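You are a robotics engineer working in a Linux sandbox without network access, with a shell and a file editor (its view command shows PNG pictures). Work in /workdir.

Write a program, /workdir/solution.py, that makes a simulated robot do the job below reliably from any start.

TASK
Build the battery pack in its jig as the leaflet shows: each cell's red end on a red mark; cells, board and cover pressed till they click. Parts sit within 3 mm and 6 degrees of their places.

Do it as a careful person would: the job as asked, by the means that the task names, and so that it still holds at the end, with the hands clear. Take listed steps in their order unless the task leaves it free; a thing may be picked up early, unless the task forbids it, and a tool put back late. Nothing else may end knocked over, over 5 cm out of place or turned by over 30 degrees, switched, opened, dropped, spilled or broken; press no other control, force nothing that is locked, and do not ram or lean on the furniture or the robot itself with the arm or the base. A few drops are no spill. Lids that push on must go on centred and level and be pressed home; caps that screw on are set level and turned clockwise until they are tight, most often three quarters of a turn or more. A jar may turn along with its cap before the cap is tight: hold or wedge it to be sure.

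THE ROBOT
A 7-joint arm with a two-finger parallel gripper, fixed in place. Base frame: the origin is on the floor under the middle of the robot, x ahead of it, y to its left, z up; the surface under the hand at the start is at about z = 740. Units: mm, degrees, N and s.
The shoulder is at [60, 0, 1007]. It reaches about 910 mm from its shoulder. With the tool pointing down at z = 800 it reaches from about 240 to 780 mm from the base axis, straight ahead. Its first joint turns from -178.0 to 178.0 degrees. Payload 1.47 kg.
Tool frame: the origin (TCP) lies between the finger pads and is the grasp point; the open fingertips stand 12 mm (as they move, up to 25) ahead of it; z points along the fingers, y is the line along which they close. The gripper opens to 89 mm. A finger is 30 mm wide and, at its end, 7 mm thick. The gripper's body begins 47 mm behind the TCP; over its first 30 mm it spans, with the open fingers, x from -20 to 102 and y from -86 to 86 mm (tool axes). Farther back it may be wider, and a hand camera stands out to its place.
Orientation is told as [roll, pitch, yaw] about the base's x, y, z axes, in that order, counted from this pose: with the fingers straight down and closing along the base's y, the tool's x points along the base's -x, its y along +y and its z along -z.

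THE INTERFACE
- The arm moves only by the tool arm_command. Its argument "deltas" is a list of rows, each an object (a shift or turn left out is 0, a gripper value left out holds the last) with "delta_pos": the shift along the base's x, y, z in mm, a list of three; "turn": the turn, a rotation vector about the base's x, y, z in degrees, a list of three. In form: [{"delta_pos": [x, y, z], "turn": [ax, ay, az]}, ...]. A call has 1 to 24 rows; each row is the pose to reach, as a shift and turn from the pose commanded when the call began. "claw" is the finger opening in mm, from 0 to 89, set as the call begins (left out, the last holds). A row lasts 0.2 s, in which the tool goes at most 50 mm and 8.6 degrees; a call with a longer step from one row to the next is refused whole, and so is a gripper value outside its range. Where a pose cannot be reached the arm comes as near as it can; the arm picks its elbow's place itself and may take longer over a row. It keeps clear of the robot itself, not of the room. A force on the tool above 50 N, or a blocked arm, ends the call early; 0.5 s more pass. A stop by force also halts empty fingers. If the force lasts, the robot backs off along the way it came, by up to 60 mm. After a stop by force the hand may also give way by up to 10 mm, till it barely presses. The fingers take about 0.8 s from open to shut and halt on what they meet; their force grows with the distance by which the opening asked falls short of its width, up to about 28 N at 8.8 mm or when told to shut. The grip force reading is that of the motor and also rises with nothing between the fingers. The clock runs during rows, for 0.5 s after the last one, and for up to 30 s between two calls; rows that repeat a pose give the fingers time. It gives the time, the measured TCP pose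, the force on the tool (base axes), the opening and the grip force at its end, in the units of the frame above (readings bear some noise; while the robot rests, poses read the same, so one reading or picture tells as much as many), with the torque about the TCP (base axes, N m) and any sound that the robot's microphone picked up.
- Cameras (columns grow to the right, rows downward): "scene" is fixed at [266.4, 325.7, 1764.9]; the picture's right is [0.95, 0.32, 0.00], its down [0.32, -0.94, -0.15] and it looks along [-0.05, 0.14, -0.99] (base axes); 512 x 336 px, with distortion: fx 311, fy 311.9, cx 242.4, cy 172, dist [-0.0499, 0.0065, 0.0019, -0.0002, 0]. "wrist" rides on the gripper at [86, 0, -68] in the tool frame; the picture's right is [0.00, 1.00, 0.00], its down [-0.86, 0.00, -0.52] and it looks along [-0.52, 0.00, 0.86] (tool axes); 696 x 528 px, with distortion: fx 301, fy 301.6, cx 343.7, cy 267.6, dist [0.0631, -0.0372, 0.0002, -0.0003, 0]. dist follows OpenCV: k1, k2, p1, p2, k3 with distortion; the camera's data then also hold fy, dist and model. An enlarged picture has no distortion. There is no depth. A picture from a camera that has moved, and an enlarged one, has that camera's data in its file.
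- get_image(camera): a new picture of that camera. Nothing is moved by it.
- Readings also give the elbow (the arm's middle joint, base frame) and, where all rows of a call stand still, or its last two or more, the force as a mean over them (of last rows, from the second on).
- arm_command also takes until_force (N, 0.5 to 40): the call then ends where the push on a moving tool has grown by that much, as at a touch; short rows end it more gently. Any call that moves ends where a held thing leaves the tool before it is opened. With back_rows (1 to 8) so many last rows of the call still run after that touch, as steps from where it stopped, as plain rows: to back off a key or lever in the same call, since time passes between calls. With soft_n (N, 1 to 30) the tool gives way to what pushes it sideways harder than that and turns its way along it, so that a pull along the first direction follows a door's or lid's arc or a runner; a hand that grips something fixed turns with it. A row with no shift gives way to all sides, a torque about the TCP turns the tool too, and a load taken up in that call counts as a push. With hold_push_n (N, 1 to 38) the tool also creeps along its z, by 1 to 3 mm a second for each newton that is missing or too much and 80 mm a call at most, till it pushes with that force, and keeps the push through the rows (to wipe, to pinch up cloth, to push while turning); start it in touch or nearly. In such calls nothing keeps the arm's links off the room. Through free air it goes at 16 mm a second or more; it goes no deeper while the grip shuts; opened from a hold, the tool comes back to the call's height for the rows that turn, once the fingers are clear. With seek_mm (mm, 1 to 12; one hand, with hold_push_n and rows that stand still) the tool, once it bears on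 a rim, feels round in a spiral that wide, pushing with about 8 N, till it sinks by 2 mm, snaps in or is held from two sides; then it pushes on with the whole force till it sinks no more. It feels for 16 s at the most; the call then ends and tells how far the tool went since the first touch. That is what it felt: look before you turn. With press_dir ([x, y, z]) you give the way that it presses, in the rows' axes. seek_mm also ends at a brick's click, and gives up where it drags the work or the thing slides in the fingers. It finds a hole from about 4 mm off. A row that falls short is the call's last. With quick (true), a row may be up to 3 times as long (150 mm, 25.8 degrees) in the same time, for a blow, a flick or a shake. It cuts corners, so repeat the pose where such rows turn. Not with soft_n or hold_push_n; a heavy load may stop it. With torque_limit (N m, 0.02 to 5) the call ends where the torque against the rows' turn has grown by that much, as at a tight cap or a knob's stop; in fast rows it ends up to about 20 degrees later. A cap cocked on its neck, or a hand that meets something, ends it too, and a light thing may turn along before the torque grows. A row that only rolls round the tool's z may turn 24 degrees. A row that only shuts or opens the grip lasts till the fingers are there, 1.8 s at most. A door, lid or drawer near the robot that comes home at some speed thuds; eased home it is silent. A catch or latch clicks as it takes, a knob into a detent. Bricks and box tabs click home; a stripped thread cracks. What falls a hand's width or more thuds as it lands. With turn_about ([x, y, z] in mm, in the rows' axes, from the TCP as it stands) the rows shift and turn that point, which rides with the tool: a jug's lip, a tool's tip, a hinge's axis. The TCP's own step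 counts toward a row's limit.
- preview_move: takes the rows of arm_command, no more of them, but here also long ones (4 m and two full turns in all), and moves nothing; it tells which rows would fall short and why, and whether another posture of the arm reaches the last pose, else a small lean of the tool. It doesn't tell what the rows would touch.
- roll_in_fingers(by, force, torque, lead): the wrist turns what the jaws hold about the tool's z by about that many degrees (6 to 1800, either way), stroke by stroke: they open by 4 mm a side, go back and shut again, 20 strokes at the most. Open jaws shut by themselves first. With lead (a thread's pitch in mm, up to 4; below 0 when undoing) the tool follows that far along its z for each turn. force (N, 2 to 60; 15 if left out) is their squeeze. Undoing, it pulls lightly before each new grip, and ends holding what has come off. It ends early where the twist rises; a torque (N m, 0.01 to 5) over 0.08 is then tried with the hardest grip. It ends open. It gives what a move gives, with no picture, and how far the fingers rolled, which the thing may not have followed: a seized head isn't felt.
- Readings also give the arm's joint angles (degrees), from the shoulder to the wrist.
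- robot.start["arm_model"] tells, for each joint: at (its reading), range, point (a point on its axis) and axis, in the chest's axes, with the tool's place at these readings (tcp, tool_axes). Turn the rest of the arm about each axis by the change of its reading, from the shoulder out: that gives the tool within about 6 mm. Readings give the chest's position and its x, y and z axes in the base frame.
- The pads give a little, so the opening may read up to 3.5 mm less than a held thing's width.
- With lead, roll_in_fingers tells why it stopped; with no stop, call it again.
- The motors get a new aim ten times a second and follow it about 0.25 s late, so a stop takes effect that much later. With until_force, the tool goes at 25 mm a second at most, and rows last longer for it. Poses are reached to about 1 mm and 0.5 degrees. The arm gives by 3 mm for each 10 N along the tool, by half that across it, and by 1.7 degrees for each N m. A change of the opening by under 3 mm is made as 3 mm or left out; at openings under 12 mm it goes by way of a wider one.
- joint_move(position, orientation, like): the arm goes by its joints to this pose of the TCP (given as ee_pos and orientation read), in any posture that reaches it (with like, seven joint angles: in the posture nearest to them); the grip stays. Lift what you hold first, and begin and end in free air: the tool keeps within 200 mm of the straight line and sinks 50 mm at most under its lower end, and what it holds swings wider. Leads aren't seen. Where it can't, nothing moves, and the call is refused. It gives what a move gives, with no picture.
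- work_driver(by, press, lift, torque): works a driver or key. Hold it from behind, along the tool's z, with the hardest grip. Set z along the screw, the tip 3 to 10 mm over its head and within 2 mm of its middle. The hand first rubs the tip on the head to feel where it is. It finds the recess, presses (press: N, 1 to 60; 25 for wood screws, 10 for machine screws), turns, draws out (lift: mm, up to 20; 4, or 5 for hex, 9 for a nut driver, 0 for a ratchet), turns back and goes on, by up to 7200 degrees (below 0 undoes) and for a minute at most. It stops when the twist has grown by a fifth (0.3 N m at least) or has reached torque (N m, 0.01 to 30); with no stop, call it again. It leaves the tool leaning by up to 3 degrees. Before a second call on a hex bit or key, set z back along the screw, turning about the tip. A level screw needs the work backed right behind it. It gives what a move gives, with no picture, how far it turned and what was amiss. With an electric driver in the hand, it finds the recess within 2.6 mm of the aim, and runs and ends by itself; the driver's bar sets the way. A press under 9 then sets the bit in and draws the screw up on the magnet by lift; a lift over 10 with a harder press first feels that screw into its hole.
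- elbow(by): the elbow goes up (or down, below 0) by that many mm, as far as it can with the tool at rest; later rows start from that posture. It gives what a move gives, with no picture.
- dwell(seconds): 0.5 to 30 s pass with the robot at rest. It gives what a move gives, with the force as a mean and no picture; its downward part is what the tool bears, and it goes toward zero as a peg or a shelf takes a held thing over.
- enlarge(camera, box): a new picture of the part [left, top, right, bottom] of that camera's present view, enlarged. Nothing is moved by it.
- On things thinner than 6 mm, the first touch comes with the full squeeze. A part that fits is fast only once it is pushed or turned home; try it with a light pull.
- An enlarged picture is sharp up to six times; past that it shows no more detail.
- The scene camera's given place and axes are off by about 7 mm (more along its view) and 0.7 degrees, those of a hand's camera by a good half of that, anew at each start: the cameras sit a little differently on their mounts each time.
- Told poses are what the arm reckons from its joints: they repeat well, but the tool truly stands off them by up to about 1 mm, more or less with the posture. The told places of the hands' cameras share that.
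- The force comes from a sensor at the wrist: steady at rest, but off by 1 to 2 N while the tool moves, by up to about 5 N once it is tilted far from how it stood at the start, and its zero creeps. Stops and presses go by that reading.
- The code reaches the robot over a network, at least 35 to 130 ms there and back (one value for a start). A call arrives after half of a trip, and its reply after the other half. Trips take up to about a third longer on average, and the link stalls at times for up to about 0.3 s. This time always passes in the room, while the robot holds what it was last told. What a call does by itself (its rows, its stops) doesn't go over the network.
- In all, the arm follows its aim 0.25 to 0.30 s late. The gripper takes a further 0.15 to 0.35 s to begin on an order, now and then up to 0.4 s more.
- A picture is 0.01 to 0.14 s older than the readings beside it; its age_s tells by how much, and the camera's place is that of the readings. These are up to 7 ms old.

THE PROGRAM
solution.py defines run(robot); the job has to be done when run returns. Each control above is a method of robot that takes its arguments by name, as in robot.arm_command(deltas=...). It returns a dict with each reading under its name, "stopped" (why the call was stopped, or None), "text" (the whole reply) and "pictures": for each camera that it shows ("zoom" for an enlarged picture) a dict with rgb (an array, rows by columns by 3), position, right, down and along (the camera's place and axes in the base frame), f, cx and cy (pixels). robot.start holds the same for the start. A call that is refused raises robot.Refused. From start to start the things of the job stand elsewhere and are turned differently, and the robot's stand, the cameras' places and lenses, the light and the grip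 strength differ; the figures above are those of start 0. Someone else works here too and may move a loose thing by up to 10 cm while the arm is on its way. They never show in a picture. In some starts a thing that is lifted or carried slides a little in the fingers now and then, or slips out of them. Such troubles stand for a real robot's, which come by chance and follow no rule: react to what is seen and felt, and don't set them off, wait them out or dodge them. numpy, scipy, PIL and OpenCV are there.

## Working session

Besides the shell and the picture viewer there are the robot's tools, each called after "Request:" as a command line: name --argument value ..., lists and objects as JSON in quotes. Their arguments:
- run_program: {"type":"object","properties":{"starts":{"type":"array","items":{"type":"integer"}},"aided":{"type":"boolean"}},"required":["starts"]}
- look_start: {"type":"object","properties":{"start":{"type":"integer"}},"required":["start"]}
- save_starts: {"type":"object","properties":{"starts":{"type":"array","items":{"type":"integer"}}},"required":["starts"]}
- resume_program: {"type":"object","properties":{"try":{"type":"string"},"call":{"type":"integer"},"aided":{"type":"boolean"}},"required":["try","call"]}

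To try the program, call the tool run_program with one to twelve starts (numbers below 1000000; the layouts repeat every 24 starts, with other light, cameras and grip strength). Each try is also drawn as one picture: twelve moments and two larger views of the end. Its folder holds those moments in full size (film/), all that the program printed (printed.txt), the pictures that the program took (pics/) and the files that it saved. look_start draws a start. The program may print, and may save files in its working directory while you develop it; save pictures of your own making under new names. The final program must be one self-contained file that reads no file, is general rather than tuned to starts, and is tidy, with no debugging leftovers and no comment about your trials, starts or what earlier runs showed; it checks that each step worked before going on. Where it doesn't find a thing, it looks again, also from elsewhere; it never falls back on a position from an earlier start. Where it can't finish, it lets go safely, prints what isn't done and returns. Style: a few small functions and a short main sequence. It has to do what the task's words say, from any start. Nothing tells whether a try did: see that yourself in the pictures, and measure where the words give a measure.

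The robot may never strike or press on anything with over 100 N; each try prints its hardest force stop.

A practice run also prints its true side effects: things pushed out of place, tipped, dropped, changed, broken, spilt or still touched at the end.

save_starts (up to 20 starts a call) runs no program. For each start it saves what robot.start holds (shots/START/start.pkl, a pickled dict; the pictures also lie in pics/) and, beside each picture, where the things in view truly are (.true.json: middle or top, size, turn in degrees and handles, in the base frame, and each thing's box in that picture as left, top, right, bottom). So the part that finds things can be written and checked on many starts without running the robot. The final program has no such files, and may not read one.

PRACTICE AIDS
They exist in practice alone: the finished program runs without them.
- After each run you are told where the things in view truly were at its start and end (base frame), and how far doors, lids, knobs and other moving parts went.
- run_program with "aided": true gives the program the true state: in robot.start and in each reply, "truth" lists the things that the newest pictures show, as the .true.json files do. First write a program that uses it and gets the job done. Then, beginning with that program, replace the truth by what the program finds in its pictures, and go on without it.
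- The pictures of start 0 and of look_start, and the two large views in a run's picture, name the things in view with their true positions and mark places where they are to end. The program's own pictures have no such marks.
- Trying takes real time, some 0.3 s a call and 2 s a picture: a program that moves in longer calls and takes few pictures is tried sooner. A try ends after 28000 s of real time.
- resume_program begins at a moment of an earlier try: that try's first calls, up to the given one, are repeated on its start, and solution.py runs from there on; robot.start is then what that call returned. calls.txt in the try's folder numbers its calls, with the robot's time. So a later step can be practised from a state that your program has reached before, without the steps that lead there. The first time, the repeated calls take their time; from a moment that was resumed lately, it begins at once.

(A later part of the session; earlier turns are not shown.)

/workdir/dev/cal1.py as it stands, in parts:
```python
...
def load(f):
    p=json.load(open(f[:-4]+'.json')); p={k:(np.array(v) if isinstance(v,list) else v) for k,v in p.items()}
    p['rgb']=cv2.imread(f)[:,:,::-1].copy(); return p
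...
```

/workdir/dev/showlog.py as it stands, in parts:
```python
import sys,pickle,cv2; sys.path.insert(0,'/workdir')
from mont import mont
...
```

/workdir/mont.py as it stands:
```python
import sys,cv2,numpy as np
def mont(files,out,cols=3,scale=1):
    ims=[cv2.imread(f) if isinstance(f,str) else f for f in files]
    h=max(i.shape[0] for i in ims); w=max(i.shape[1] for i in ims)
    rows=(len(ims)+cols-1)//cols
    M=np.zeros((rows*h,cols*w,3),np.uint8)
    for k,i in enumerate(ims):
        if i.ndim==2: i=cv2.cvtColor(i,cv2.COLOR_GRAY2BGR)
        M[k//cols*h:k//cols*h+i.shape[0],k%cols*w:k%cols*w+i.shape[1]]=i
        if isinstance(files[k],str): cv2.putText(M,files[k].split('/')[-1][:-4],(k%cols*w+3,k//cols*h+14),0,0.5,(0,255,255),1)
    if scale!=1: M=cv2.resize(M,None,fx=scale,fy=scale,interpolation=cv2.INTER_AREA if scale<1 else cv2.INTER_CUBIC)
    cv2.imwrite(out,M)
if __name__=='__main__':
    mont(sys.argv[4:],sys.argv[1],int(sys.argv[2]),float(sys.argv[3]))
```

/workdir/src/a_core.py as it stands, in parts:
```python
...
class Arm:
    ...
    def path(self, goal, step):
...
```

Request:
run_program --starts '[36,37,38,39,40,41,42,43,44,45,46,47]' --aided true

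```text
start 36: the program ran to its end; ended at 48 s after 39 calls; force stops 0; side effects: none; picture: runs/016_start36/film.png
truly, at the start (base frame, mm): battery jig middle [60.0, 595.0, 749.0], turned 0.0 degrees; battery shell middle [-27.0, 473.0, 756.0], turned 4.0 degrees; contact plate middle [243.0, 653.0, 753.0], turned 5.0 degrees; contact plate middle [285.0, 657.0, 753.0], turned 5.0 degrees; contact plate middle [326.0, 660.0, 753.0], turned 5.0 degrees; contact plate middle [368.0, 663.0, 753.0], turned 5.0 degrees; protection board middle [403.0, 522.0, 746.0], turned 63.0 degrees; battery cover middle [-21.0, 385.0, 751.0], turned 4.0 degrees; lithium cell middle [424.0, 389.0, 749.0], turned 111.0 degrees; lithium cell middle [136.0, 399.0, 749.0], turned 90.0 degrees; lithium cell middle [205.0, 430.0, 753.0], turned 180.0 degrees; lithium cell middle [305.0, 430.0, 753.0], turned 0.0 degrees; lithium cell middle [454.0, 699.0, 749.0], turned 12.0 degrees; lithium cell middle [305.0, 482.0, 753.0], turned 180.0 degrees; cell tray middle [255.0, 430.0, 747.0], turned 0.0 degrees
truly, at the end (base frame, mm): battery jig middle [60.0, 595.0, 749.0], turned 0.0 degrees; battery shell middle [-27.0, 473.0, 756.0], turned 4.0 degrees; contact plate middle [285.0, 657.0, 753.0], turned 5.0 degrees; contact plate middle [326.0, 660.0, 753.0], turned 5.0 degrees; contact plate middle [368.0, 663.0, 753.0], turned 5.0 degrees; protection board middle [403.0, 522.0, 746.0], turned 63.0 degrees; battery cover middle [-21.0, 385.0, 751.0], turned 4.0 degrees; lithium cell middle [424.0, 389.0, 749.0], turned 111.0 degrees; lithium cell middle [136.0, 399.0, 749.0], turned 90.0 degrees; lithium cell middle [205.0, 430.0, 753.0], turned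 180.0 degrees; lithium cell middle [305.0, 430.0, 753.0], turned 0.0 degrees; lithium cell middle [454.0, 699.0, 749.0], turned 12.0 degrees; lithium cell middle [305.0, 482.0, 753.0], turned 180.0 degrees; plate tray middle [308.0, 627.0, 746.0], turned 5.0 degrees; cell tray middle [255.0, 430.0, 747.0], turned 0.0 degrees; battery leaflet middle [167.0, 821.0, 873.0], turned -1.0 degrees

start 37: the program ran to its end; ended at 48 s after 39 calls; force stops 0; side effects: none; picture: runs/016_start37/film.png
truly, at the start (base frame, mm): battery jig middle [495.0, -10.0, 749.0], turned -90.0 degrees; battery shell middle [378.0, 73.0, 756.0], turned -85.0 degrees; contact plate middle [554.0, -192.0, 753.0], turned -90.0 degrees; contact plate middle [554.0, -234.0, 753.0], turned -90.0 degrees; contact plate middle [554.0, -276.0, 753.0], turned -90.0 degrees; contact plate middle [554.0, -318.0, 753.0], turned -90.0 degrees; protection board middle [357.0, -365.0, 746.0], turned -175.0 degrees; battery cover middle [290.0, 66.0, 751.0], turned -85.0 degrees; lithium cell middle [472.0, -393.0, 749.0], turned 112.0 degrees; lithium cell middle [311.0, -270.0, 753.0], turned 112.0 degrees; lithium cell middle [334.0, -147.0, 753.0], turned 91.0 degrees; lithium cell middle [249.0, -347.0, 749.0], turned 107.0 degrees; lithium cell middle [528.0, -392.0, 749.0], turned -111.0 degrees; lithium cell middle [389.0, -245.0, 753.0], turned 91.0 degrees; cell tray middle [336.0, -197.0, 747.0], turned -89.0 degrees; plate tray middle [522.0, -255.0, 746.0], turned -90.0 degrees
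truly, at the end (base frame, mm): battery jig middle [495.0, -10.0, 749.0], turned -90.0 degrees; battery shell middle [378.0, 73.0, 756.0], turned -85.0 degrees; contact plate middle [554.0, -192.0, 753.0], turned -90.0 degrees; contact plate middle [554.0, -234.0, 753.0], turned -90.0 degrees; contact plate middle [554.0, -276.0, 753.0], turned -90.0 degrees; contact plate middle [554.0, -318.0, 753.0], turned -90.0 degrees; protection board middle [357.0, -365.0, 746.0], turned -175.0 degrees; battery cover middle [290.0, 66.0, 751.0], turned -85.0 degrees; lithium cell middle [472.0, -393.0, 749.0], turned 112.0 degrees; lithium cell middle [311.0, -270.0, 753.0], turned 112.0 degrees; lithium cell middle [334.0, -147.0, 753.0], turned 91.0 degrees; lithium cell middle [249.0, -347.0, 749.0], turned 107.0 degrees; lithium cell middle [528.0, -392.0, 749.0], turned -111.0 degrees; lithium cell middle [389.0, -245.0, 753.0], turned 91.0 degrees; cell tray middle [336.0, -197.0, 747.0], turned -89.0 degrees; plate tray middle [522.0, -255.0, 746.0], turned -90.0 degrees
truly, parts that move: print key slides from 0 (shut) to 2 (open) mm: -0 at the start, -0 to -0 on the way, -0 at the end

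start 38: the program ran to its end; ended at 47 s after 39 calls; force stops 0; side effects: none; picture: runs/016_start38/film.png
truly, at the start (base frame, mm): battery jig middle [545.0, 40.0, 749.0], turned -90.0 degrees; battery shell middle [424.0, 115.0, 756.0], turned -90.0 degrees; contact plate middle [599.0, -167.0, 753.0], turned -91.0 degrees; contact plate middle [598.0, -209.0, 753.0], turned -91.0 degrees; contact plate middle [598.0, -251.0, 753.0], turned -91.0 degrees; contact plate middle [597.0, -293.0, 753.0], turned -91.0 degrees; protection board middle [530.0, -306.0, 754.0], turned 99.0 degrees; battery cover middle [336.0, 115.0, 751.0], turned -90.0 degrees; lithium cell middle [328.0, -105.0, 753.0], turned -90.0 degrees; lithium cell middle [328.0, -205.0, 753.0], turned 90.0 degrees; lithium cell middle [401.0, -30.0, 749.0], turned 15.0 degrees; lithium cell middle [342.0, -315.0, 749.0], turned -118.0 degrees; lithium cell middle [429.0, -301.0, 749.0], turned 19.0 degrees; lithium cell middle [432.0, -205.0, 753.0], turned 90.0 degrees; shell tray middle [380.0, 115.0, 743.0], turned -90.0 degrees; cell tray middle [380.0, -155.0, 747.0], turned -90.0 degrees
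truly, at the end (base frame, mm): battery jig middle [545.0, 40.0, 749.0], turned -90.0 degrees; battery shell middle [424.0, 115.0, 756.0], turned -90.0 degrees; contact plate middle [599.0, -167.0, 753.0], turned -91.0 degrees; contact plate middle [598.0, -209.0, 753.0], turned -91.0 degrees; contact plate middle [598.0, -251.0, 753.0], turned -91.0 degrees; contact plate middle [597.0, -293.0, 753.0], turned -91.0 degrees; protection board middle [530.0, -306.0, 754.0], turned 99.0 degrees; battery cover middle [336.0, 115.0, 751.0], turned -90.0 degrees; lithium cell middle [328.0, -205.0, 753.0], turned 90.0 degrees; lithium cell middle [342.0, -315.0, 749.0], turned -118.0 degrees; lithium cell middle [429.0, -301.0, 749.0], turned 19.0 degrees; lithium cell middle [432.0, -205.0, 753.0], turned 90.0 degrees; plate tray middle [566.0, -230.0, 746.0], turned -91.0 degrees; cell tray middle [380.0, -155.0, 747.0], turned -90.0 degrees; battery leaflet middle [802.0, -110.0, 873.0], turned -77.0 degrees; shell tray middle [380.0, 115.0, 743.0], turned -90.0 degrees

start 39: the program ran to its end; ended at 47 s after 39 calls; force stops 0; side effects: none; picture: runs/016_start39/film.png
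truly, at the start (base frame, mm): battery jig middle [110.0, 595.0, 749.0], turned 0.0 degrees; battery shell middle [49.0, 482.0, 756.0], turned -3.0 degrees; contact plate middle [285.0, 644.0, 753.0], turned 7.0 degrees; contact plate middle [327.0, 649.0, 753.0], turned 7.0 degrees; contact plate middle [369.0, 655.0, 753.0], turned 7.0 degrees; contact plate middle [410.0, 660.0, 753.0], turned 7.0 degrees; protection board middle [402.0, 566.0, 753.0], turned -169.0 degrees; battery cover middle [44.0, 394.0, 751.0], turned -3.0 degrees; lithium cell middle [475.0, 411.0, 749.0], turned -40.0 degrees; lithium cell middle [380.0, 313.0, 749.0], turned 169.0 degrees; lithium cell middle [68.0, 313.0, 749.0], turned 3.0 degrees; lithium cell middle [466.0, 495.0, 749.0], turned -176.0 degrees; lithium cell middle [346.0, 425.0, 753.0], turned 72.0 degrees; lithium cell middle [491.0, 642.0, 749.0], turned 115.0 degrees; shell tray middle [47.0, 438.0, 743.0], turned -3.0 degrees; cell tray middle [305.0, 430.0, 747.0], turned 0.0 degrees
truly, at the end (base frame, mm): battery jig middle [110.0, 595.0, 749.0], turned 0.0 degrees; battery shell middle [49.0, 482.0, 756.0], turned -3.0 degrees; contact plate middle [285.0, 644.0, 753.0], turned 7.0 degrees; contact plate middle [327.0, 649.0, 753.0], turned 7.0 degrees; contact plate middle [369.0, 655.0, 753.0], turned 7.0 degrees; contact plate middle [410.0, 660.0, 753.0], turned 7.0 degrees; protection board middle [402.0, 566.0, 753.0], turned -169.0 degrees; battery cover middle [44.0, 394.0, 751.0], turned -3.0 degrees; lithium cell middle [475.0, 411.0, 749.0], turned -40.0 degrees; lithium cell middle [380.0, 313.0, 749.0], turned 169.0 degrees; lithium cell middle [68.0, 313.0, 749.0], turned 3.0 degrees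; lithium cell middle [466.0, 495.0, 749.0], turned -176.0 degrees; lithium cell middle [346.0, 425.0, 753.0], turned 72.0 degrees; lithium cell middle [491.0, 642.0, 749.0], turned 115.0 degrees; plate tray middle [352.0, 620.0, 746.0], turned 7.0 degrees; cell tray middle [305.0, 430.0, 747.0], turned 0.0 degrees
truly, parts that move: print key slides from 0 (shut) to 2 (open) mm: -0 at the start, -0 to -0 on the way, -0 at the end

start 40: the program ran to its end; ended at 46 s after 39 calls; force stops 0; side effects: none; picture: runs/016_start40/film.png
truly, at the start (base frame, mm): battery jig middle [113.0, 601.0, 749.0], turned -165.0 degrees; battery shell middle [30.0, 442.0, 756.0], turned 1.0 degrees; contact plate middle [292.0, 604.0, 753.0], turned 0.0 degrees; contact plate middle [334.0, 604.0, 753.0], turned 0.0 degrees; contact plate middle [376.0, 604.0, 753.0], turned 0.0 degrees; contact plate middle [418.0, 604.0, 753.0], turned 0.0 degrees; protection board middle [415.0, 509.0, 756.0], turned -22.0 degrees; battery cover middle [32.0, 354.0, 751.0], turned 1.0 degrees; lithium cell middle [355.0, 364.0, 753.0], turned 74.0 degrees; lithium cell middle [168.0, 408.0, 749.0], turned 87.0 degrees; lithium cell middle [465.0, 339.0, 749.0], turned -22.0 degrees; lithium cell middle [486.0, 425.0, 749.0], turned 66.0 degrees; lithium cell middle [255.0, 432.0, 753.0], turned 0.0 degrees; lithium cell middle [355.0, 432.0, 753.0], turned 180.0 degrees; cell tray middle [305.0, 380.0, 747.0], turned 0.0 degrees; shell tray middle [31.0, 398.0, 743.0], turned 1.0 degrees
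truly, at the end (base frame, mm): battery jig middle [113.0, 601.0, 749.0], turned -165.0 degrees; battery shell middle [30.0, 442.0, 756.0], turned 1.0 degrees; contact plate middle [292.0, 604.0, 753.0], turned 0.0 degrees; contact plate middle [334.0, 604.0, 753.0], turned 0.0 degrees; contact plate middle [376.0, 604.0, 753.0], turned 0.0 degrees; contact plate middle [418.0, 604.0, 753.0], turned 0.0 degrees; protection board middle [415.0, 509.0, 756.0], turned -22.0 degrees; battery cover middle [32.0, 354.0, 751.0], turned 1.0 degrees; lithium cell middle [355.0, 364.0, 753.0], turned 74.0 degrees; lithium cell middle [168.0, 408.0, 749.0], turned 87.0 degrees; lithium cell middle [465.0, 339.0, 749.0], turned -22.0 degrees; lithium cell middle [486.0, 425.0, 749.0], turned 66.0 degrees; lithium cell middle [255.0, 432.0, 753.0], turned 0.0 degrees; lithium cell middle [355.0, 432.0, 753.0], turned 180.0 degrees; plate tray middle [355.0, 572.0, 746.0], turned 0.0 degrees; cell tray middle [305.0, 380.0, 747.0], turned 0.0 degrees

start 41: the program ran to its end; ended at 44 s after 39 calls; force stops 0; side effects: none; picture: runs/016_start41/film.png
truly, at the start (base frame, mm): battery jig middle [60.0, 595.0, 749.0], turned 0.0 degrees; battery shell middle [16.0, 460.0, 756.0], turned -3.0 degrees; contact plate middle [325.0, 641.0, 753.0], turned 0.0 degrees; contact plate middle [367.0, 641.0, 753.0], turned 0.0 degrees; protection board middle [451.0, 649.0, 746.0], turned 85.0 degrees; battery cover middle [12.0, 372.0, 751.0], turned -3.0 degrees; lithium cell middle [232.0, 361.0, 753.0], turned 0.0 degrees; lithium cell middle [332.0, 361.0, 753.0], turned -180.0 degrees; lithium cell middle [408.0, 391.0, 749.0], turned -92.0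 degrees; lithium cell middle [442.0, 518.0, 749.0], turned 66.0 degrees; lithium cell middle [229.0, 446.0, 753.0], turned -58.0 degrees; lithium cell middle [159.0, 686.0, 749.0], turned -125.0 degrees; shell tray middle [14.0, 416.0, 743.0], turned -3.0 degrees; print key middle [-210.0, 717.0, 831.0], slid to -0.0 (shut 0.0, open 2.0); cell tray middle [282.0, 413.0, 747.0], turned 0.0 degrees; label printer middle [-238.0, 755.0, 802.0], turned 0.0 degrees
truly, at the end (base frame, mm): battery jig middle [60.0, 595.0, 749.0], turned 0.0 degrees; battery shell middle [16.0, 460.0, 756.0], turned -3.0 degrees; contact plate middle [241.0, 642.0, 753.0], turned 0.0 degrees; contact plate middle [283.0, 642.0, 753.0], turned 0.0 degrees; contact plate middle [325.0, 641.0, 753.0], turned 0.0 degrees; contact plate middle [367.0, 641.0, 753.0], turned 0.0 degrees; protection board middle [451.0, 649.0, 746.0], turned 85.0 degrees; battery cover middle [12.0, 372.0, 751.0], turned -3.0 degrees; lithium cell middle [232.0, 361.0, 753.0], turned 0.0 degrees; lithium cell middle [332.0, 361.0, 753.0], turned -180.0 degrees; lithium cell middle [408.0, 391.0, 749.0], turned -92.0 degrees; lithium cell middle [442.0, 518.0, 749.0], turned 66.0 degrees; lithium cell middle [229.0, 446.0, 753.0], turned -58.0 degrees; lithium cell middle [159.0, 686.0, 749.0], turned -125.0 degrees; plate tray middle [303.0, 610.0, 746.0], turned 0.0 degrees; cell tray middle [282.0, 413.0, 747.0], turned 0.0 degrees
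truly, parts that move: print key slides from 0 (shut) to 2 (open) mm: -0 at the start, -0 to -0 on the way, -0 at the end

start 42: the program ran to its end; ended at 48 s after 39 calls; force stops 0; side effects: none; picture: runs/016_start42/film.png
truly, at the start (base frame, mm): battery jig middle [495.0, 40.0, 749.0], turned -90.0 degrees; battery shell middle [374.0, 121.0, 756.0], turned -89.0 degrees; contact plate middle [566.0, -155.0, 753.0], turned -94.0 degrees; contact plate middle [563.0, -197.0, 753.0], turned -94.0 degrees; contact plate middle [560.0, -239.0, 753.0], turned -94.0 degrees; contact plate middle [557.0, -281.0, 753.0], turned -94.0 degrees; protection board middle [493.0, -346.0, 746.0], turned -1.0 degrees; battery cover middle [286.0, 119.0, 751.0], turned -89.0 degrees; lithium cell middle [219.0, -196.0, 749.0], turned -81.0 degrees; lithium cell middle [646.0, -359.0, 749.0], turned -15.0 degrees; lithium cell middle [371.0, -308.0, 749.0], turned 73.0 degrees; lithium cell middle [275.0, -328.0, 749.0], turned 160.0 degrees; lithium cell middle [396.0, -96.0, 753.0], turned -90.0 degrees; lithium cell middle [334.0, -193.0, 753.0], turned -17.0 degrees; shell tray middle [330.0, 120.0, 743.0], turned -89.0 degrees; print key middle [617.0, 310.0, 831.0], slid to -0.0 (shut 0.0, open 2.0)
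truly, at the end (base frame, mm): battery jig middle [495.0, 40.0, 749.0], turned -90.0 degrees; battery shell middle [374.0, 121.0, 756.0], turned -89.0 degrees; contact plate middle [566.0, -155.0, 753.0], turned -94.0 degrees; contact plate middle [563.0, -197.0, 753.0], turned -94.0 degrees; contact plate middle [560.0, -239.0, 753.0], turned -94.0 degrees; contact plate middle [557.0, -281.0, 753.0], turned -94.0 degrees; protection board middle [493.0, -346.0, 746.0], turned -1.0 degrees; battery cover middle [286.0, 119.0, 751.0], turned -89.0 degrees; lithium cell middle [219.0, -196.0, 749.0], turned -81.0 degrees; lithium cell middle [646.0, -359.0, 749.0], turned -15.0 degrees; lithium cell middle [371.0, -308.0, 749.0], turned 73.0 degrees; lithium cell middle [275.0, -328.0, 749.0], turned 160.0 degrees; lithium cell middle [396.0, -96.0, 753.0], turned -90.0 degrees; lithium cell middle [334.0, -193.0, 753.0], turned -17.0 degrees; plate tray middle [530.0, -215.0, 746.0], turned -94.0 degrees; cell tray middle [344.0, -146.0, 747.0], turned -90.0 degrees
truly, parts that move: print key slides from 0 (shut) to 2 (open) mm: -0 at the start, -0 to -0 on the way, -0 at the end

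start 43: the program ran to its end; ended at 49 s after 39 calls; force stops 0; side effects: none; picture: runs/016_start43/film.png
truly, at the start (base frame, mm): battery jig middle [502.0, -38.0, 749.0], turned -93.0 degrees; battery shell middle [374.0, -35.0, 756.0], turned -90.0 degrees; contact plate middle [554.0, -292.0, 753.0], turned -90.0 degrees; contact plate middle [554.0, -334.0, 753.0], turned -90.0 degrees; contact plate middle [554.0, -376.0, 753.0], turned -90.0 degrees; contact plate middle [554.0, -418.0, 753.0], turned -90.0 degrees; protection board middle [451.0, -391.0, 753.0], turned -55.0 degrees; battery cover middle [286.0, -35.0, 751.0], turned -90.0 degrees; lithium cell middle [278.0, -255.0, 753.0], turned -90.0 degrees; lithium cell middle [316.0, -473.0, 749.0], turned 152.0 degrees; lithium cell middle [330.0, -255.0, 753.0], turned 90.0 degrees; lithium cell middle [218.0, -201.0, 749.0], turned -90.0 degrees; lithium cell middle [324.0, -187.0, 749.0], turned 179.0 degrees; lithium cell middle [485.0, -232.0, 749.0], turned 179.0 degrees; shell tray middle [330.0, -35.0, 743.0], turned -90.0 degrees; cell tray middle [330.0, -305.0, 747.0], turned -90.0 degrees
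truly, at the end (base frame, mm): battery jig middle [502.0, -38.0, 749.0], turned -93.0 degrees; battery shell middle [374.0, -35.0, 756.0], turned -90.0 degrees; contact plate middle [554.0, -292.0, 753.0], turned -90.0 degrees; contact plate middle [554.0, -334.0, 753.0], turned -90.0 degrees; contact plate middle [554.0, -376.0, 753.0], turned -90.0 degrees; contact plate middle [554.0, -418.0, 753.0], turned -90.0 degrees; protection board middle [451.0, -391.0, 753.0], turned -55.0 degrees; battery cover middle [286.0, -35.0, 751.0], turned -90.0 degrees; lithium cell middle [278.0, -255.0, 753.0], turned -90.0 degrees; lithium cell middle [316.0, -473.0, 749.0], turned 152.0 degrees; lithium cell middle [330.0, -255.0, 753.0], turned 90.0 degrees; lithium cell middle [218.0, -201.0, 749.0], turned -90.0 degrees; lithium cell middle [324.0, -187.0, 749.0], turned 179.0 degrees; lithium cell middle [485.0, -232.0, 749.0], turned 179.0 degrees; plate tray middle [522.0, -355.0, 746.0], turned -90.0 degrees; cell tray middle [330.0, -305.0, 747.0], turned -90.0 degrees
truly, parts that move: print key slides from 0 (shut) to 2 (open) mm: -0 at the start, -0 to -0 on the way, -0 at the end

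start 44: the program ran to its end; ended at 48 s after 39 calls; force stops 0; side effects: none; picture: runs/016_start44/film.png
truly, at the start (base frame, mm): battery jig middle [60.0, 545.0, 749.0], turned 0.0 degrees; battery shell middle [-16.0, 404.0, 756.0], turned -2.0 degrees; contact plate middle [267.0, 668.0, 753.0], turned -11.0 degrees; contact plate middle [308.0, 660.0, 753.0], turned -11.0 degrees; contact plate middle [349.0, 652.0, 753.0], turned -11.0 degrees; contact plate middle [391.0, 643.0, 753.0], turned -11.0 degrees; protection board middle [421.0, 408.0, 746.0], turned -36.0 degrees; battery cover middle [-19.0, 316.0, 751.0], turned -2.0 degrees; lithium cell middle [213.0, 380.0, 753.0], turned 179.0 degrees; lithium cell middle [384.0, 310.0, 749.0], turned -102.0 degrees; lithium cell middle [131.0, 677.0, 749.0], turned 137.0 degrees; lithium cell middle [459.0, 619.0, 749.0], turned -101.0 degrees; lithium cell middle [196.0, 267.0, 749.0], turned -176.0 degrees; lithium cell middle [11.0, 650.0, 749.0], turned -58.0 degrees; cell tray middle [255.0, 380.0, 747.0], turned 0.0 degrees; shell tray middle [-18.0, 360.0, 743.0], turned -2.0 degrees
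truly, at the end (base frame, mm): battery jig middle [60.0, 545.0, 749.0], turned 0.0 degrees; battery shell middle [-16.0, 404.0, 756.0], turned -2.0 degrees; contact plate middle [391.0, 643.0, 753.0], turned -11.0 degrees; protection board middle [421.0, 408.0, 746.0], turned -36.0 degrees; battery cover middle [-19.0, 316.0, 751.0], turned -2.0 degrees; lithium cell middle [213.0, 380.0, 753.0], turned 179.0 degrees; lithium cell middle [384.0, 310.0, 749.0], turned -102.0 degrees; lithium cell middle [131.0, 677.0, 749.0], turned 137.0 degrees; lithium cell middle [459.0, 619.0, 749.0], turned -101.0 degrees; lithium cell middle [196.0, 267.0, 749.0], turned -176.0 degrees; lithium cell middle [11.0, 650.0, 749.0], turned -58.0 degrees; cell tray middle [255.0, 380.0, 747.0], turned 0.0 degrees; plate tray middle [322.0, 624.0, 746.0], turned -11.0 degrees; shell tray middle [-18.0, 360.0, 743.0], turned -2.0 degrees
truly, parts that move: print key slides from 0 (shut) to 2 (open) mm: -0 at the start, -0 to -0 on the way, -0 at the end

start 45: the program ran to its end; ended at 51 s after 39 calls; force stops 0; side effects: none; picture: runs/016_start45/film.png
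truly, at the start (base frame, mm): battery jig middle [37.0, 612.0, 749.0], turned -7.0 degrees; battery shell middle [-15.0, 474.0, 756.0], turned 0.0 degrees; contact plate middle [236.0, 669.0, 753.0], turned 3.0 degrees; contact plate middle [278.0, 671.0, 753.0], turned 3.0 degrees; contact plate middle [320.0, 673.0, 753.0], turned 3.0 degrees; contact plate middle [362.0, 675.0, 753.0], turned 3.0 degrees; protection board middle [417.0, 614.0, 751.0], turned 7.0 degrees; battery cover middle [-15.0, 386.0, 751.0], turned 0.0 degrees; lithium cell middle [-69.0, 330.0, 749.0], turned -5.0 degrees; lithium cell middle [423.0, 492.0, 749.0], turned -172.0 degrees; lithium cell middle [404.0, 432.0, 749.0], turned -33.0 degrees; lithium cell middle [416.0, 682.0, 749.0], turned 96.0 degrees; lithium cell middle [394.0, 336.0, 749.0], turned -60.0 degrees; lithium cell middle [254.0, 447.0, 753.0], turned 48.0 degrees; cell tray middle [255.0, 430.0, 747.0], turned 0.0 degrees; shell tray middle [-15.0, 430.0, 743.0], turned 0.0 degrees
truly, at the end (base frame, mm): battery jig middle [37.0, 612.0, 749.0], turned -7.0 degrees; battery shell middle [-15.0, 474.0, 756.0], turned 0.0 degrees; contact plate middle [236.0, 669.0, 753.0], turned 3.0 degrees; contact plate middle [278.0, 671.0, 753.0], turned 3.0 degrees; contact plate middle [320.0, 673.0, 753.0], turned 3.0 degrees; contact plate middle [362.0, 675.0, 753.0], turned 3.0 degrees; protection board middle [417.0, 614.0, 751.0], turned 7.0 degrees; battery cover middle [-15.0, 386.0, 751.0], turned 0.0 degrees; lithium cell middle [-69.0, 330.0, 749.0], turned -5.0 degrees; lithium cell middle [423.0, 492.0, 749.0], turned -172.0 degrees; lithium cell middle [404.0, 432.0, 749.0], turned -33.0 degrees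; lithium cell middle [416.0, 682.0, 749.0], turned 96.0 degrees; lithium cell middle [394.0, 336.0, 749.0], turned -60.0 degrees; lithium cell middle [254.0, 447.0, 753.0], turned 48.0 degrees; plate tray middle [301.0, 640.0, 746.0], turned 3.0 degrees; cell tray middle [255.0, 430.0, 747.0], turned 0.0 degrees
truly, parts that move: print key slides from 0 (shut) to 2 (open) mm: -0 at the start, -0 to -0 on the way, -0 at the end

start 46: the program ran to its end; ended at 50 s after 39 calls; force stops 0; side effects: none; picture: runs/016_start46/film.png
truly, at the start (base frame, mm): battery jig middle [508.0, -62.0, 749.0], turned 92.0 degrees; battery shell middle [377.0, 27.0, 756.0], turned -88.0 degrees; contact plate middle [565.0, -239.0, 753.0], turned -88.0 degrees; contact plate middle [566.0, -281.0, 753.0], turned -88.0 degrees; contact plate middle [568.0, -323.0, 753.0], turned -88.0 degrees; contact plate middle [569.0, -365.0, 753.0], turned -88.0 degrees; protection board middle [493.0, -305.0, 758.0], turned -88.0 degrees; battery cover middle [289.0, 25.0, 751.0], turned -88.0 degrees; lithium cell middle [280.0, -206.0, 753.0], turned -87.0 degrees; lithium cell middle [356.0, -417.0, 749.0], turned 20.0 degrees; lithium cell middle [593.0, -148.0, 749.0], turned -92.0 degrees; lithium cell middle [306.0, -301.0, 753.0], turned -14.0 degrees; lithium cell middle [384.0, -200.0, 753.0], turned -87.0 degrees; lithium cell middle [384.0, -388.0, 749.0], turned -180.0 degrees; print key middle [617.0, 210.0, 831.0], slid to -0.0 (shut 0.0, open 2.0); shell tray middle [333.0, 26.0, 743.0], turned -88.0 degrees
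truly, at the end (base frame, mm): battery jig middle [508.0, -62.0, 749.0], turned 92.0 degrees; battery shell middle [377.0, 27.0, 756.0], turned -88.0 degrees; contact plate middle [565.0, -239.0, 753.0], turned -88.0 degrees; contact plate middle [566.0, -281.0, 753.0], turned -88.0 degrees; contact plate middle [568.0, -323.0, 753.0], turned -88.0 degrees; contact plate middle [569.0, -365.0, 753.0], turned -88.0 degrees; protection board middle [493.0, -305.0, 758.0], turned -88.0 degrees; lithium cell middle [280.0, -206.0, 753.0], turned -87.0 degrees; lithium cell middle [356.0, -417.0, 749.0], turned 20.0 degrees; lithium cell middle [593.0, -148.0, 749.0], turned -92.0 degrees; lithium cell middle [306.0, -301.0, 753.0], turned -14.0 degrees; lithium cell middle [384.0, -200.0, 753.0], turned -87.0 degrees; lithium cell middle [384.0, -388.0, 749.0], turned -180.0 degrees; plate tray middle [535.0, -303.0, 746.0], turned -88.0 degrees; cell tray middle [335.0, -253.0, 747.0], turned -87.0 degrees; battery leaflet middle [772.0, -137.0, 873.0], turned -97.0 degrees
truly, parts that move: print key slides from 0 (shut) to 2 (open) mm: -0 at the start, -0 to -0 on the way, -0 at the end

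start 47: the program ran to its end; ended at 45 s after 39 calls; force stops 0; side effects: none; picture: runs/016_start47/film.png
truly, at the start (base frame, mm): battery jig middle [346.0, 477.0, 749.0], turned -44.0 degrees; battery shell middle [254.0, 416.0, 756.0], turned -45.0 degrees; contact plate middle [563.0, 362.0, 753.0], turned -45.0 degrees; contact plate middle [593.0, 332.0, 753.0], turned -45.0 degrees; contact plate middle [622.0, 303.0, 753.0], turned -45.0 degrees; contact plate middle [652.0, 273.0, 753.0], turned -45.0 degrees; protection board middle [494.0, 386.0, 746.0], turned -142.0 degrees; battery cover middle [192.0, 354.0, 751.0], turned -45.0 degrees; lithium cell middle [344.0, 185.0, 753.0], turned -45.0 degrees; lithium cell middle [278.0, 235.0, 749.0], turned -152.0 degrees; lithium cell middle [381.0, 222.0, 753.0], turned 135.0 degrees; lithium cell middle [451.0, 150.0, 753.0], turned -45.0 degrees; lithium cell middle [751.0, 320.0, 749.0], turned 4.0 degrees; lithium cell middle [621.0, 126.0, 749.0], turned 53.0 degrees; cell tray middle [416.0, 186.0, 747.0], turned -45.0 degrees; plate tray middle [585.0, 295.0, 746.0], turned -45.0 degrees
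truly, at the end (base frame, mm): battery jig middle [346.0, 477.0, 749.0], turned -44.0 degrees; battery shell middle [254.0, 416.0, 756.0], turned -45.0 degrees; contact plate middle [563.0, 362.0, 753.0], turned -45.0 degrees; contact plate middle [593.0, 332.0, 753.0], turned -45.0 degrees; contact plate middle [622.0, 303.0, 753.0], turned -45.0 degrees; contact plate middle [652.0, 273.0, 753.0], turned -45.0 degrees; protection board middle [494.0, 386.0, 746.0], turned -142.0 degrees; battery cover middle [192.0, 354.0, 751.0], turned -45.0 degrees; lithium cell middle [344.0, 185.0, 753.0], turned -45.0 degrees; lithium cell middle [278.0, 235.0, 749.0], turned -152.0 degrees; lithium cell middle [381.0, 222.0, 753.0], turned 135.0 degrees; lithium cell middle [451.0, 150.0, 753.0], turned -45.0 degrees; lithium cell middle [751.0, 320.0, 749.0], turned 4.0 degrees; lithium cell middle [621.0, 126.0, 749.0], turned 53.0 degrees; plate tray middle [585.0, 295.0, 746.0], turned -45.0 degrees; cell tray middle [416.0, 186.0, 747.0], turned -45.0 degrees
truly, parts that move: print key slides from 0 (shut) to 2 (open) mm: -0 at the start, -0 to -0 on the way, -0 at the end
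```

```bash
cd /workdir; cat > dev/data.py <<'EOF'
import sys,glob,pickle,os; sys.path.insert(0,'/workdir')
from mont import mont
import numpy as np, cv2
np.set_printoptions(precision=2,suppress=True,linewidth=200)
def source(files=None):
    g={}
    for f in files or sorted(glob.glob('/workdir/src/*.py')): exec(compile(open(f).read(),f,'exec'),g)
    return g
def logs(which=None):
    for s in which or range(24,48):
        f=glob.glob('/workdir/runs/01[56]_start%d/log.pkl'%s)
        if f: yield (s,)+pickle.load(open(f[0],'rb'))
def tag(im,t):
    im=np.ascontiguousarray(im[:,:,::-1]) if im.ndim==3 else im.copy(); cv2.putText(im,str(t),(5,28),0,1,(0,255,255) if im.ndim==3 else 255,2); return im
EOF
python3 - <<'EOF'
import sys; sys.path.insert(0,'dev')
from data import *
mont([tag(L['back'][0]['rgb'],s) for s,L,T,b,w in logs()],'pics/a.png',5,0.56)
mont([tag(L['ptray'][0]['rgb'],s) for s,L,T,b,w in logs()],'pics/b.png',5,0.56)
for s,L,T,b,w in logs([25,37,35]): print([(t['name'],t['size'],t['tilt'],t['foot_top_z']) for t in T if 'leaf' in t['name'] or 'tray' in t['name'] or 'printer' in t['name']])
EOF
```

```text
[('cell tray', [216.0, 176.0, 14.0], 0, [740.0, 754.0]), ('plate tray', [170.0, 146.0, 12.0], 0, [740.0, 752.0]), ('shell tray', [250.0, 176.0, 7.0], 0, [740.0, 747.0]), ('battery leaflet', [420.0, 193.0, 265.0], 0, [740.0, 1005.0])]
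[('cell tray', [216.0, 176.0, 14.0], 0, [740.0, 754.0]), ('plate tray', [170.0, 146.0, 12.0], 0, [740.0, 752.0]), ('shell tray', [250.0, 176.0, 7.0], 0, [740.0, 747.0]), ('battery leaflet', [420.0, 193.0, 265.0], 0, [740.0, 1005.0])]
[('shell tray', [250.0, 176.0, 7.0], 0, [740.0, 747.0]), ('cell tray', [216.0, 176.0, 14.0], 0, [740.0, 754.0]), ('plate tray', [170.0, 146.0, 12.0], 0, [740.0, 752.0]), ('battery leaflet', [420.0, 193.0, 265.0], 0, [740.0, 1005.0])]
```

View /workdir/pics/a.png

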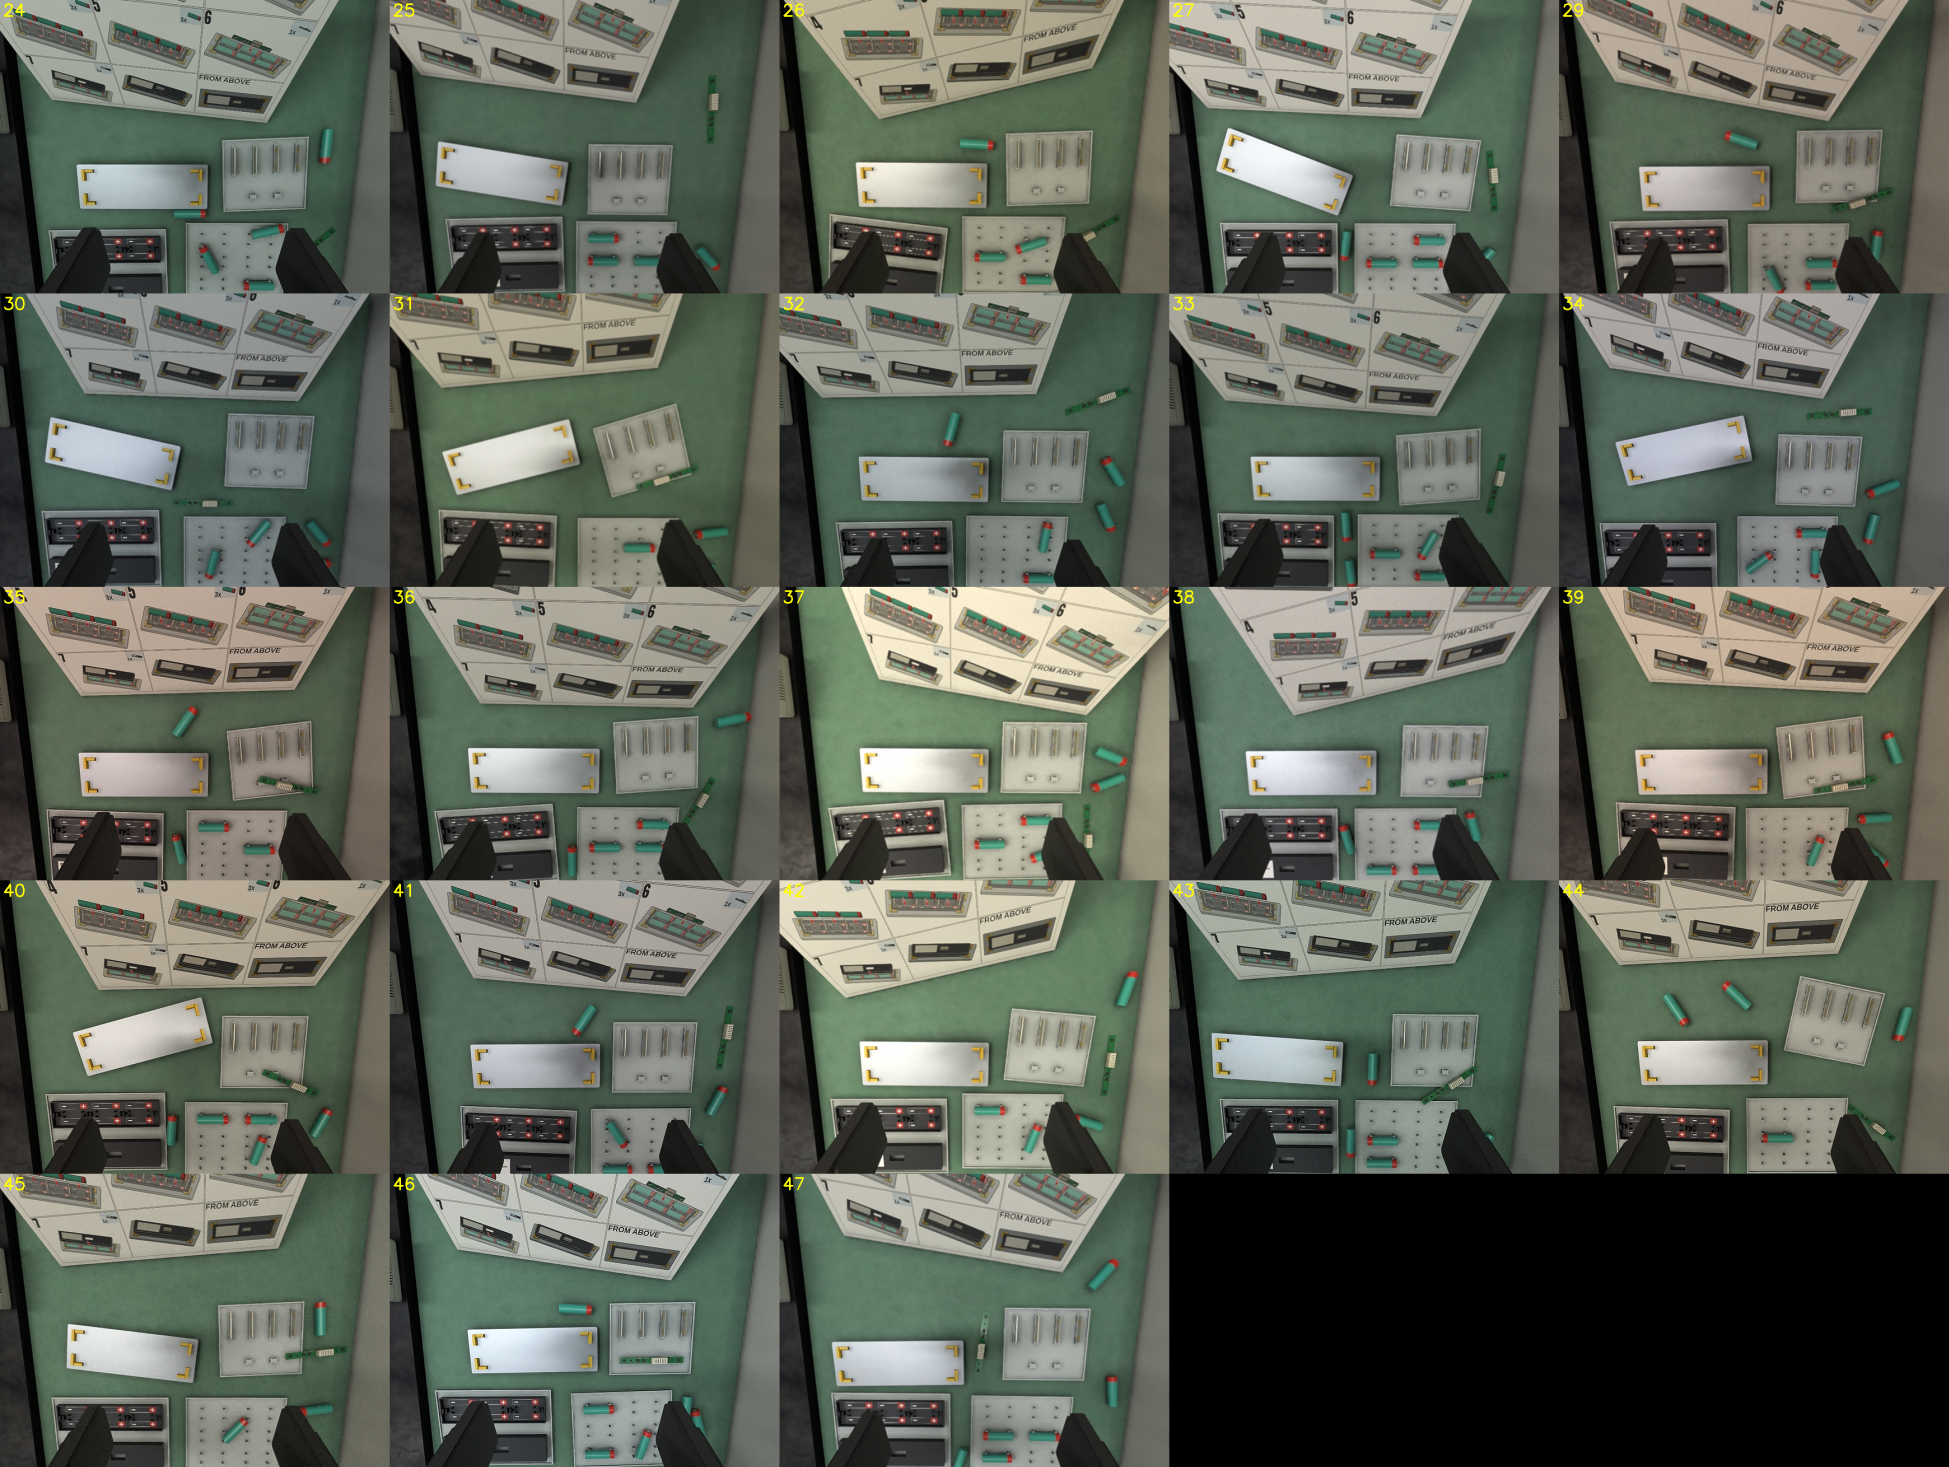

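View /workdir/pics/b.png

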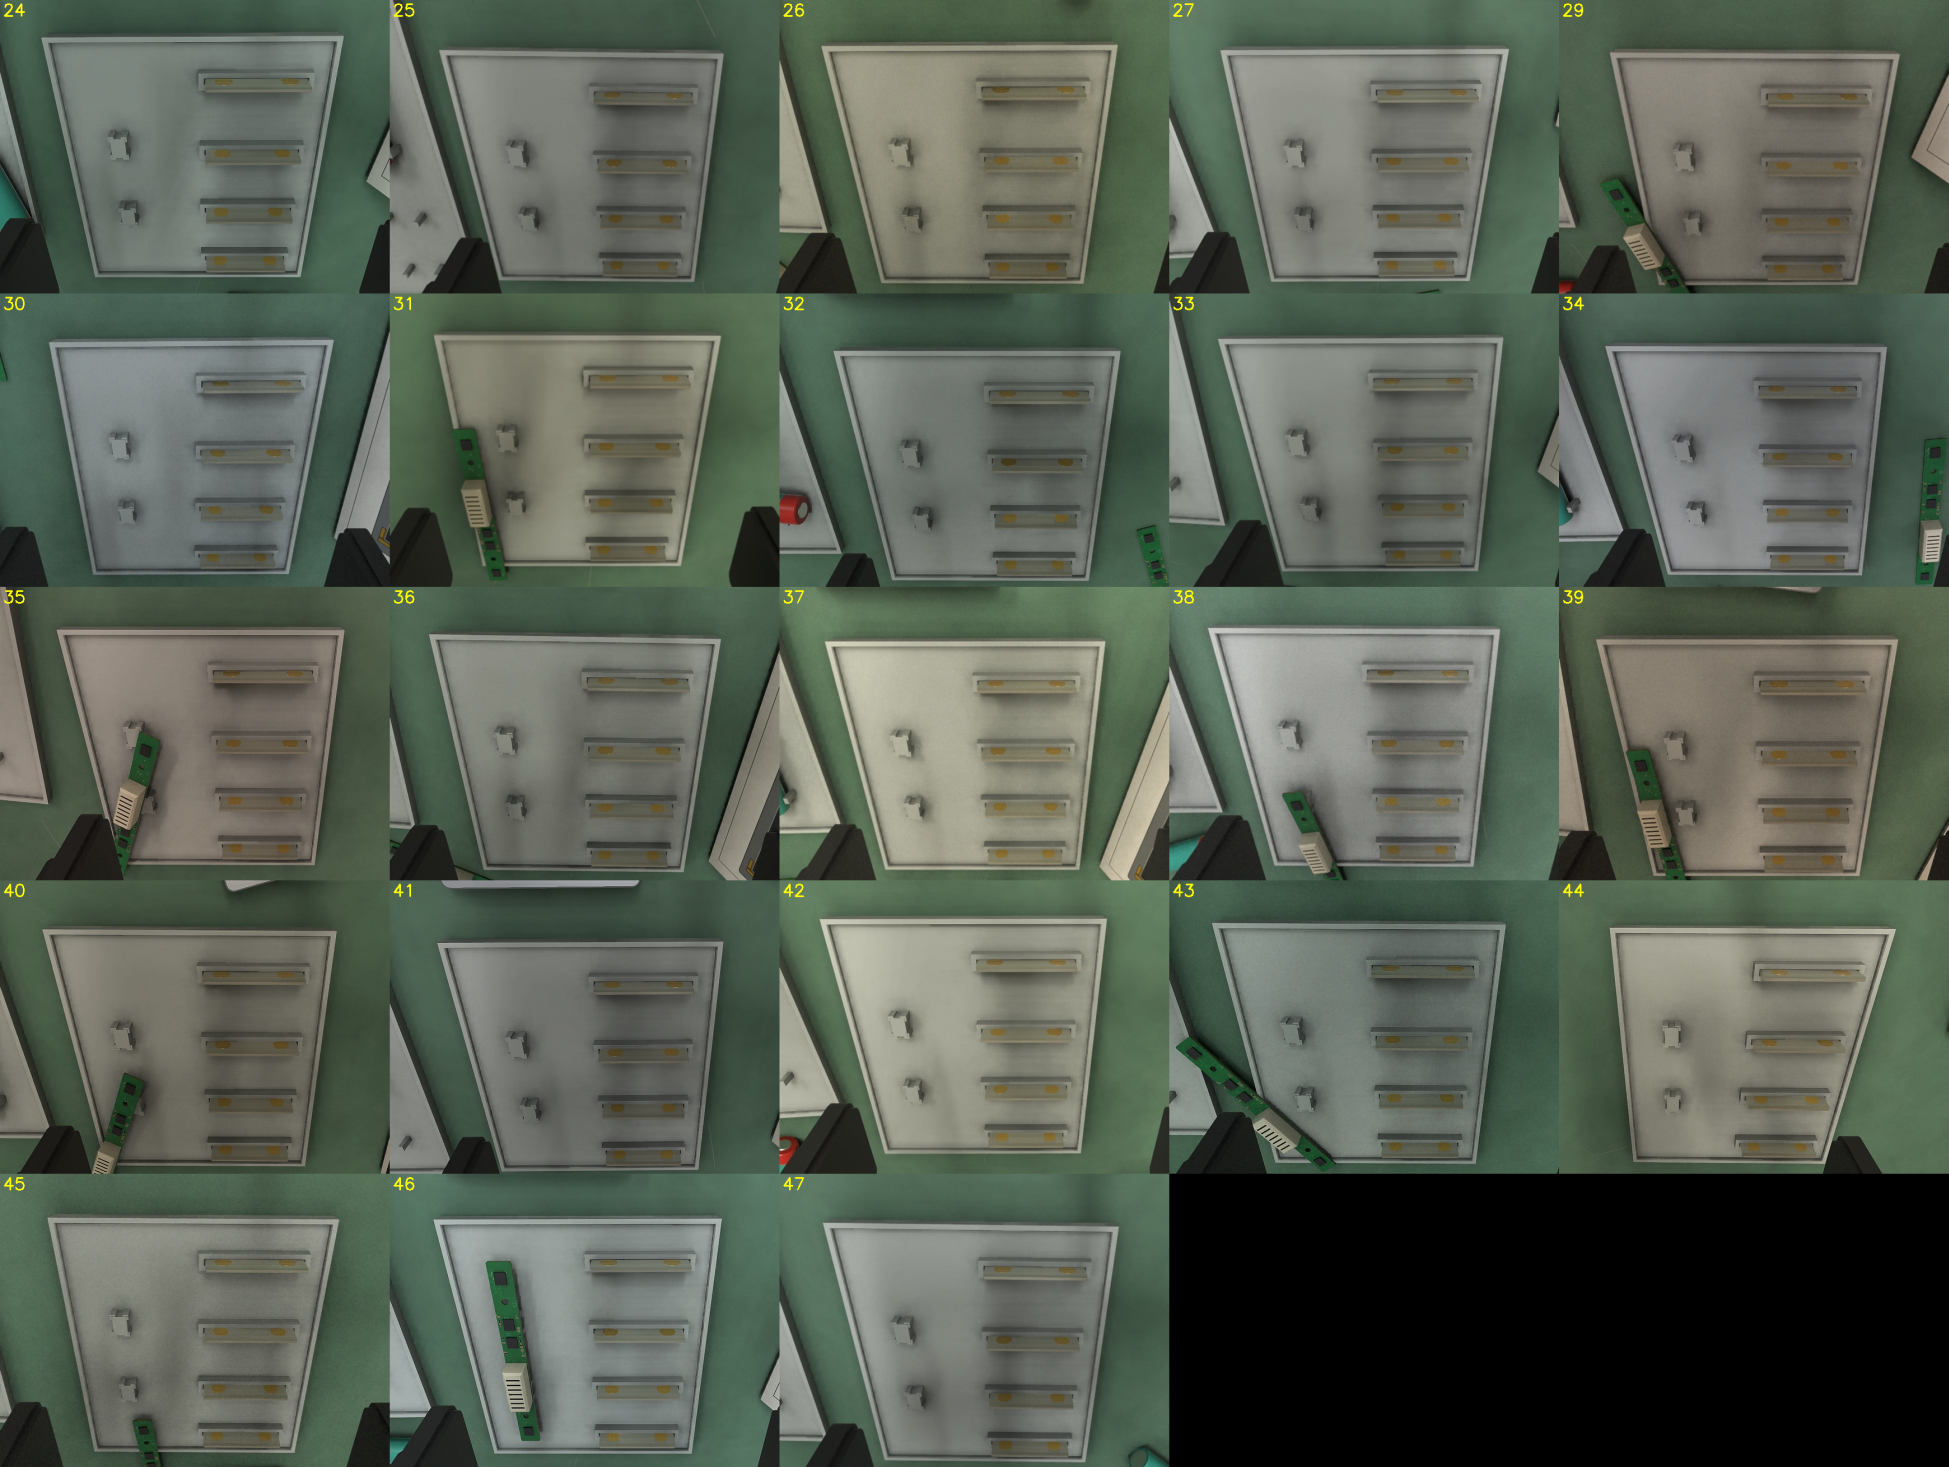

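```bash
cd /workdir; python3 - <<'EOF'
import sys; sys.path.insert(0,'dev')
from data import *
H={k:np.zeros((400,400)) for k in ('cell','board','plate','jig','cal','cover')}; C={k:np.zeros((400,400,3)) for k in H}
for s,L,T,b,w in logs():
    o=np.log(L['over'][0]['rgb']+4.); r,g,bl=o.transpose(2,0,1)
    m=(g-np.maximum(r,bl)/2-(r+bl)/4>0.15); mat=np.median(o[m],0)
    print(s,np.exp(mat)-4,end='; ')
    for k,v in L.items():
        kk=[h for h in H if k.startswith(h)]
        if not kk: continue
        im=cv2.GaussianBlur(v[0]['rgb'].astype(np.float32),(0,0),1.2)
        l=np.log(im+4)-mat+np.log([74,109,81.])
        u=((l[...,0]-l[...,1])*100+170).astype(int).clip(0,399).ravel(); vv=(200-(l[...,2]-l[...,1])*100-60).astype(int).clip(0,399).ravel()
        np.add.at(H[kk[0]],(vv,u),1); np.add.at(C[kk[0]],(vv,u),np.exp(l).reshape(-1,3))
ims=[]
for k in H:
    im=(C[k]/np.maximum(H[k],1)[...,None]); im=im/np.maximum(im.max(2,keepdims=True),1)*np.clip(np.log10(H[k]+1)/4.2,0,1)[...,None]**2*255
    im=cv2.resize(im.astype(np.uint8),None,fx=1.6,fy=1.6,interpolation=0)
    for a in np.arange(-1.5,2.1,.5):
        cv2.putText(im,'%g'%a,(int((a*100+170)*1.6)-8,630),0,.4,(255,255,255)); cv2.putText(im,'%g'%a,(0,int((140-a*100)*1.6)+4),0,.4,(255,255,255))
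        for c in np.arange(-2,2,.5): cv2.circle(im,(int((a*100+170)*1.6),int((140-c*100)*1.6)),1,(255,255,255))
    ims.append(tag(im,k))
mont(ims,'pics/a.png',3)
EOF
```

```text
24 [71. 99. 81.]; 25 [68. 89. 72.]; 26 [ 88. 112.  83.]; 27 [ 87. 113.  92.]; 29 [73. 91. 72.]; 30 [ 80. 110.  95.]; 31 [ 88. 112.  84.]; 32 [ 81. 111.  90.]; 33 [69. 92. 75.]; 34 [ 79. 103.  89.]; 35 [83. 99. 78.]; 36 [ 77. 101.  81.]; 37 [ 95. 121.  92.]; 38 [ 89. 115.  97.]; 39 [ 90. 106.  80.]; 40 [79. 98. 76.]; 41 [68. 89. 74.]; 42 [104. 134. 103.]; 43 [ 73. 101.  81.]; 44 [ 81. 102.  79.]; 45 [ 81. 105.  84.]; 46 [ 80. 109.  92.]; 47 [ 86. 114.  94.]; 
```

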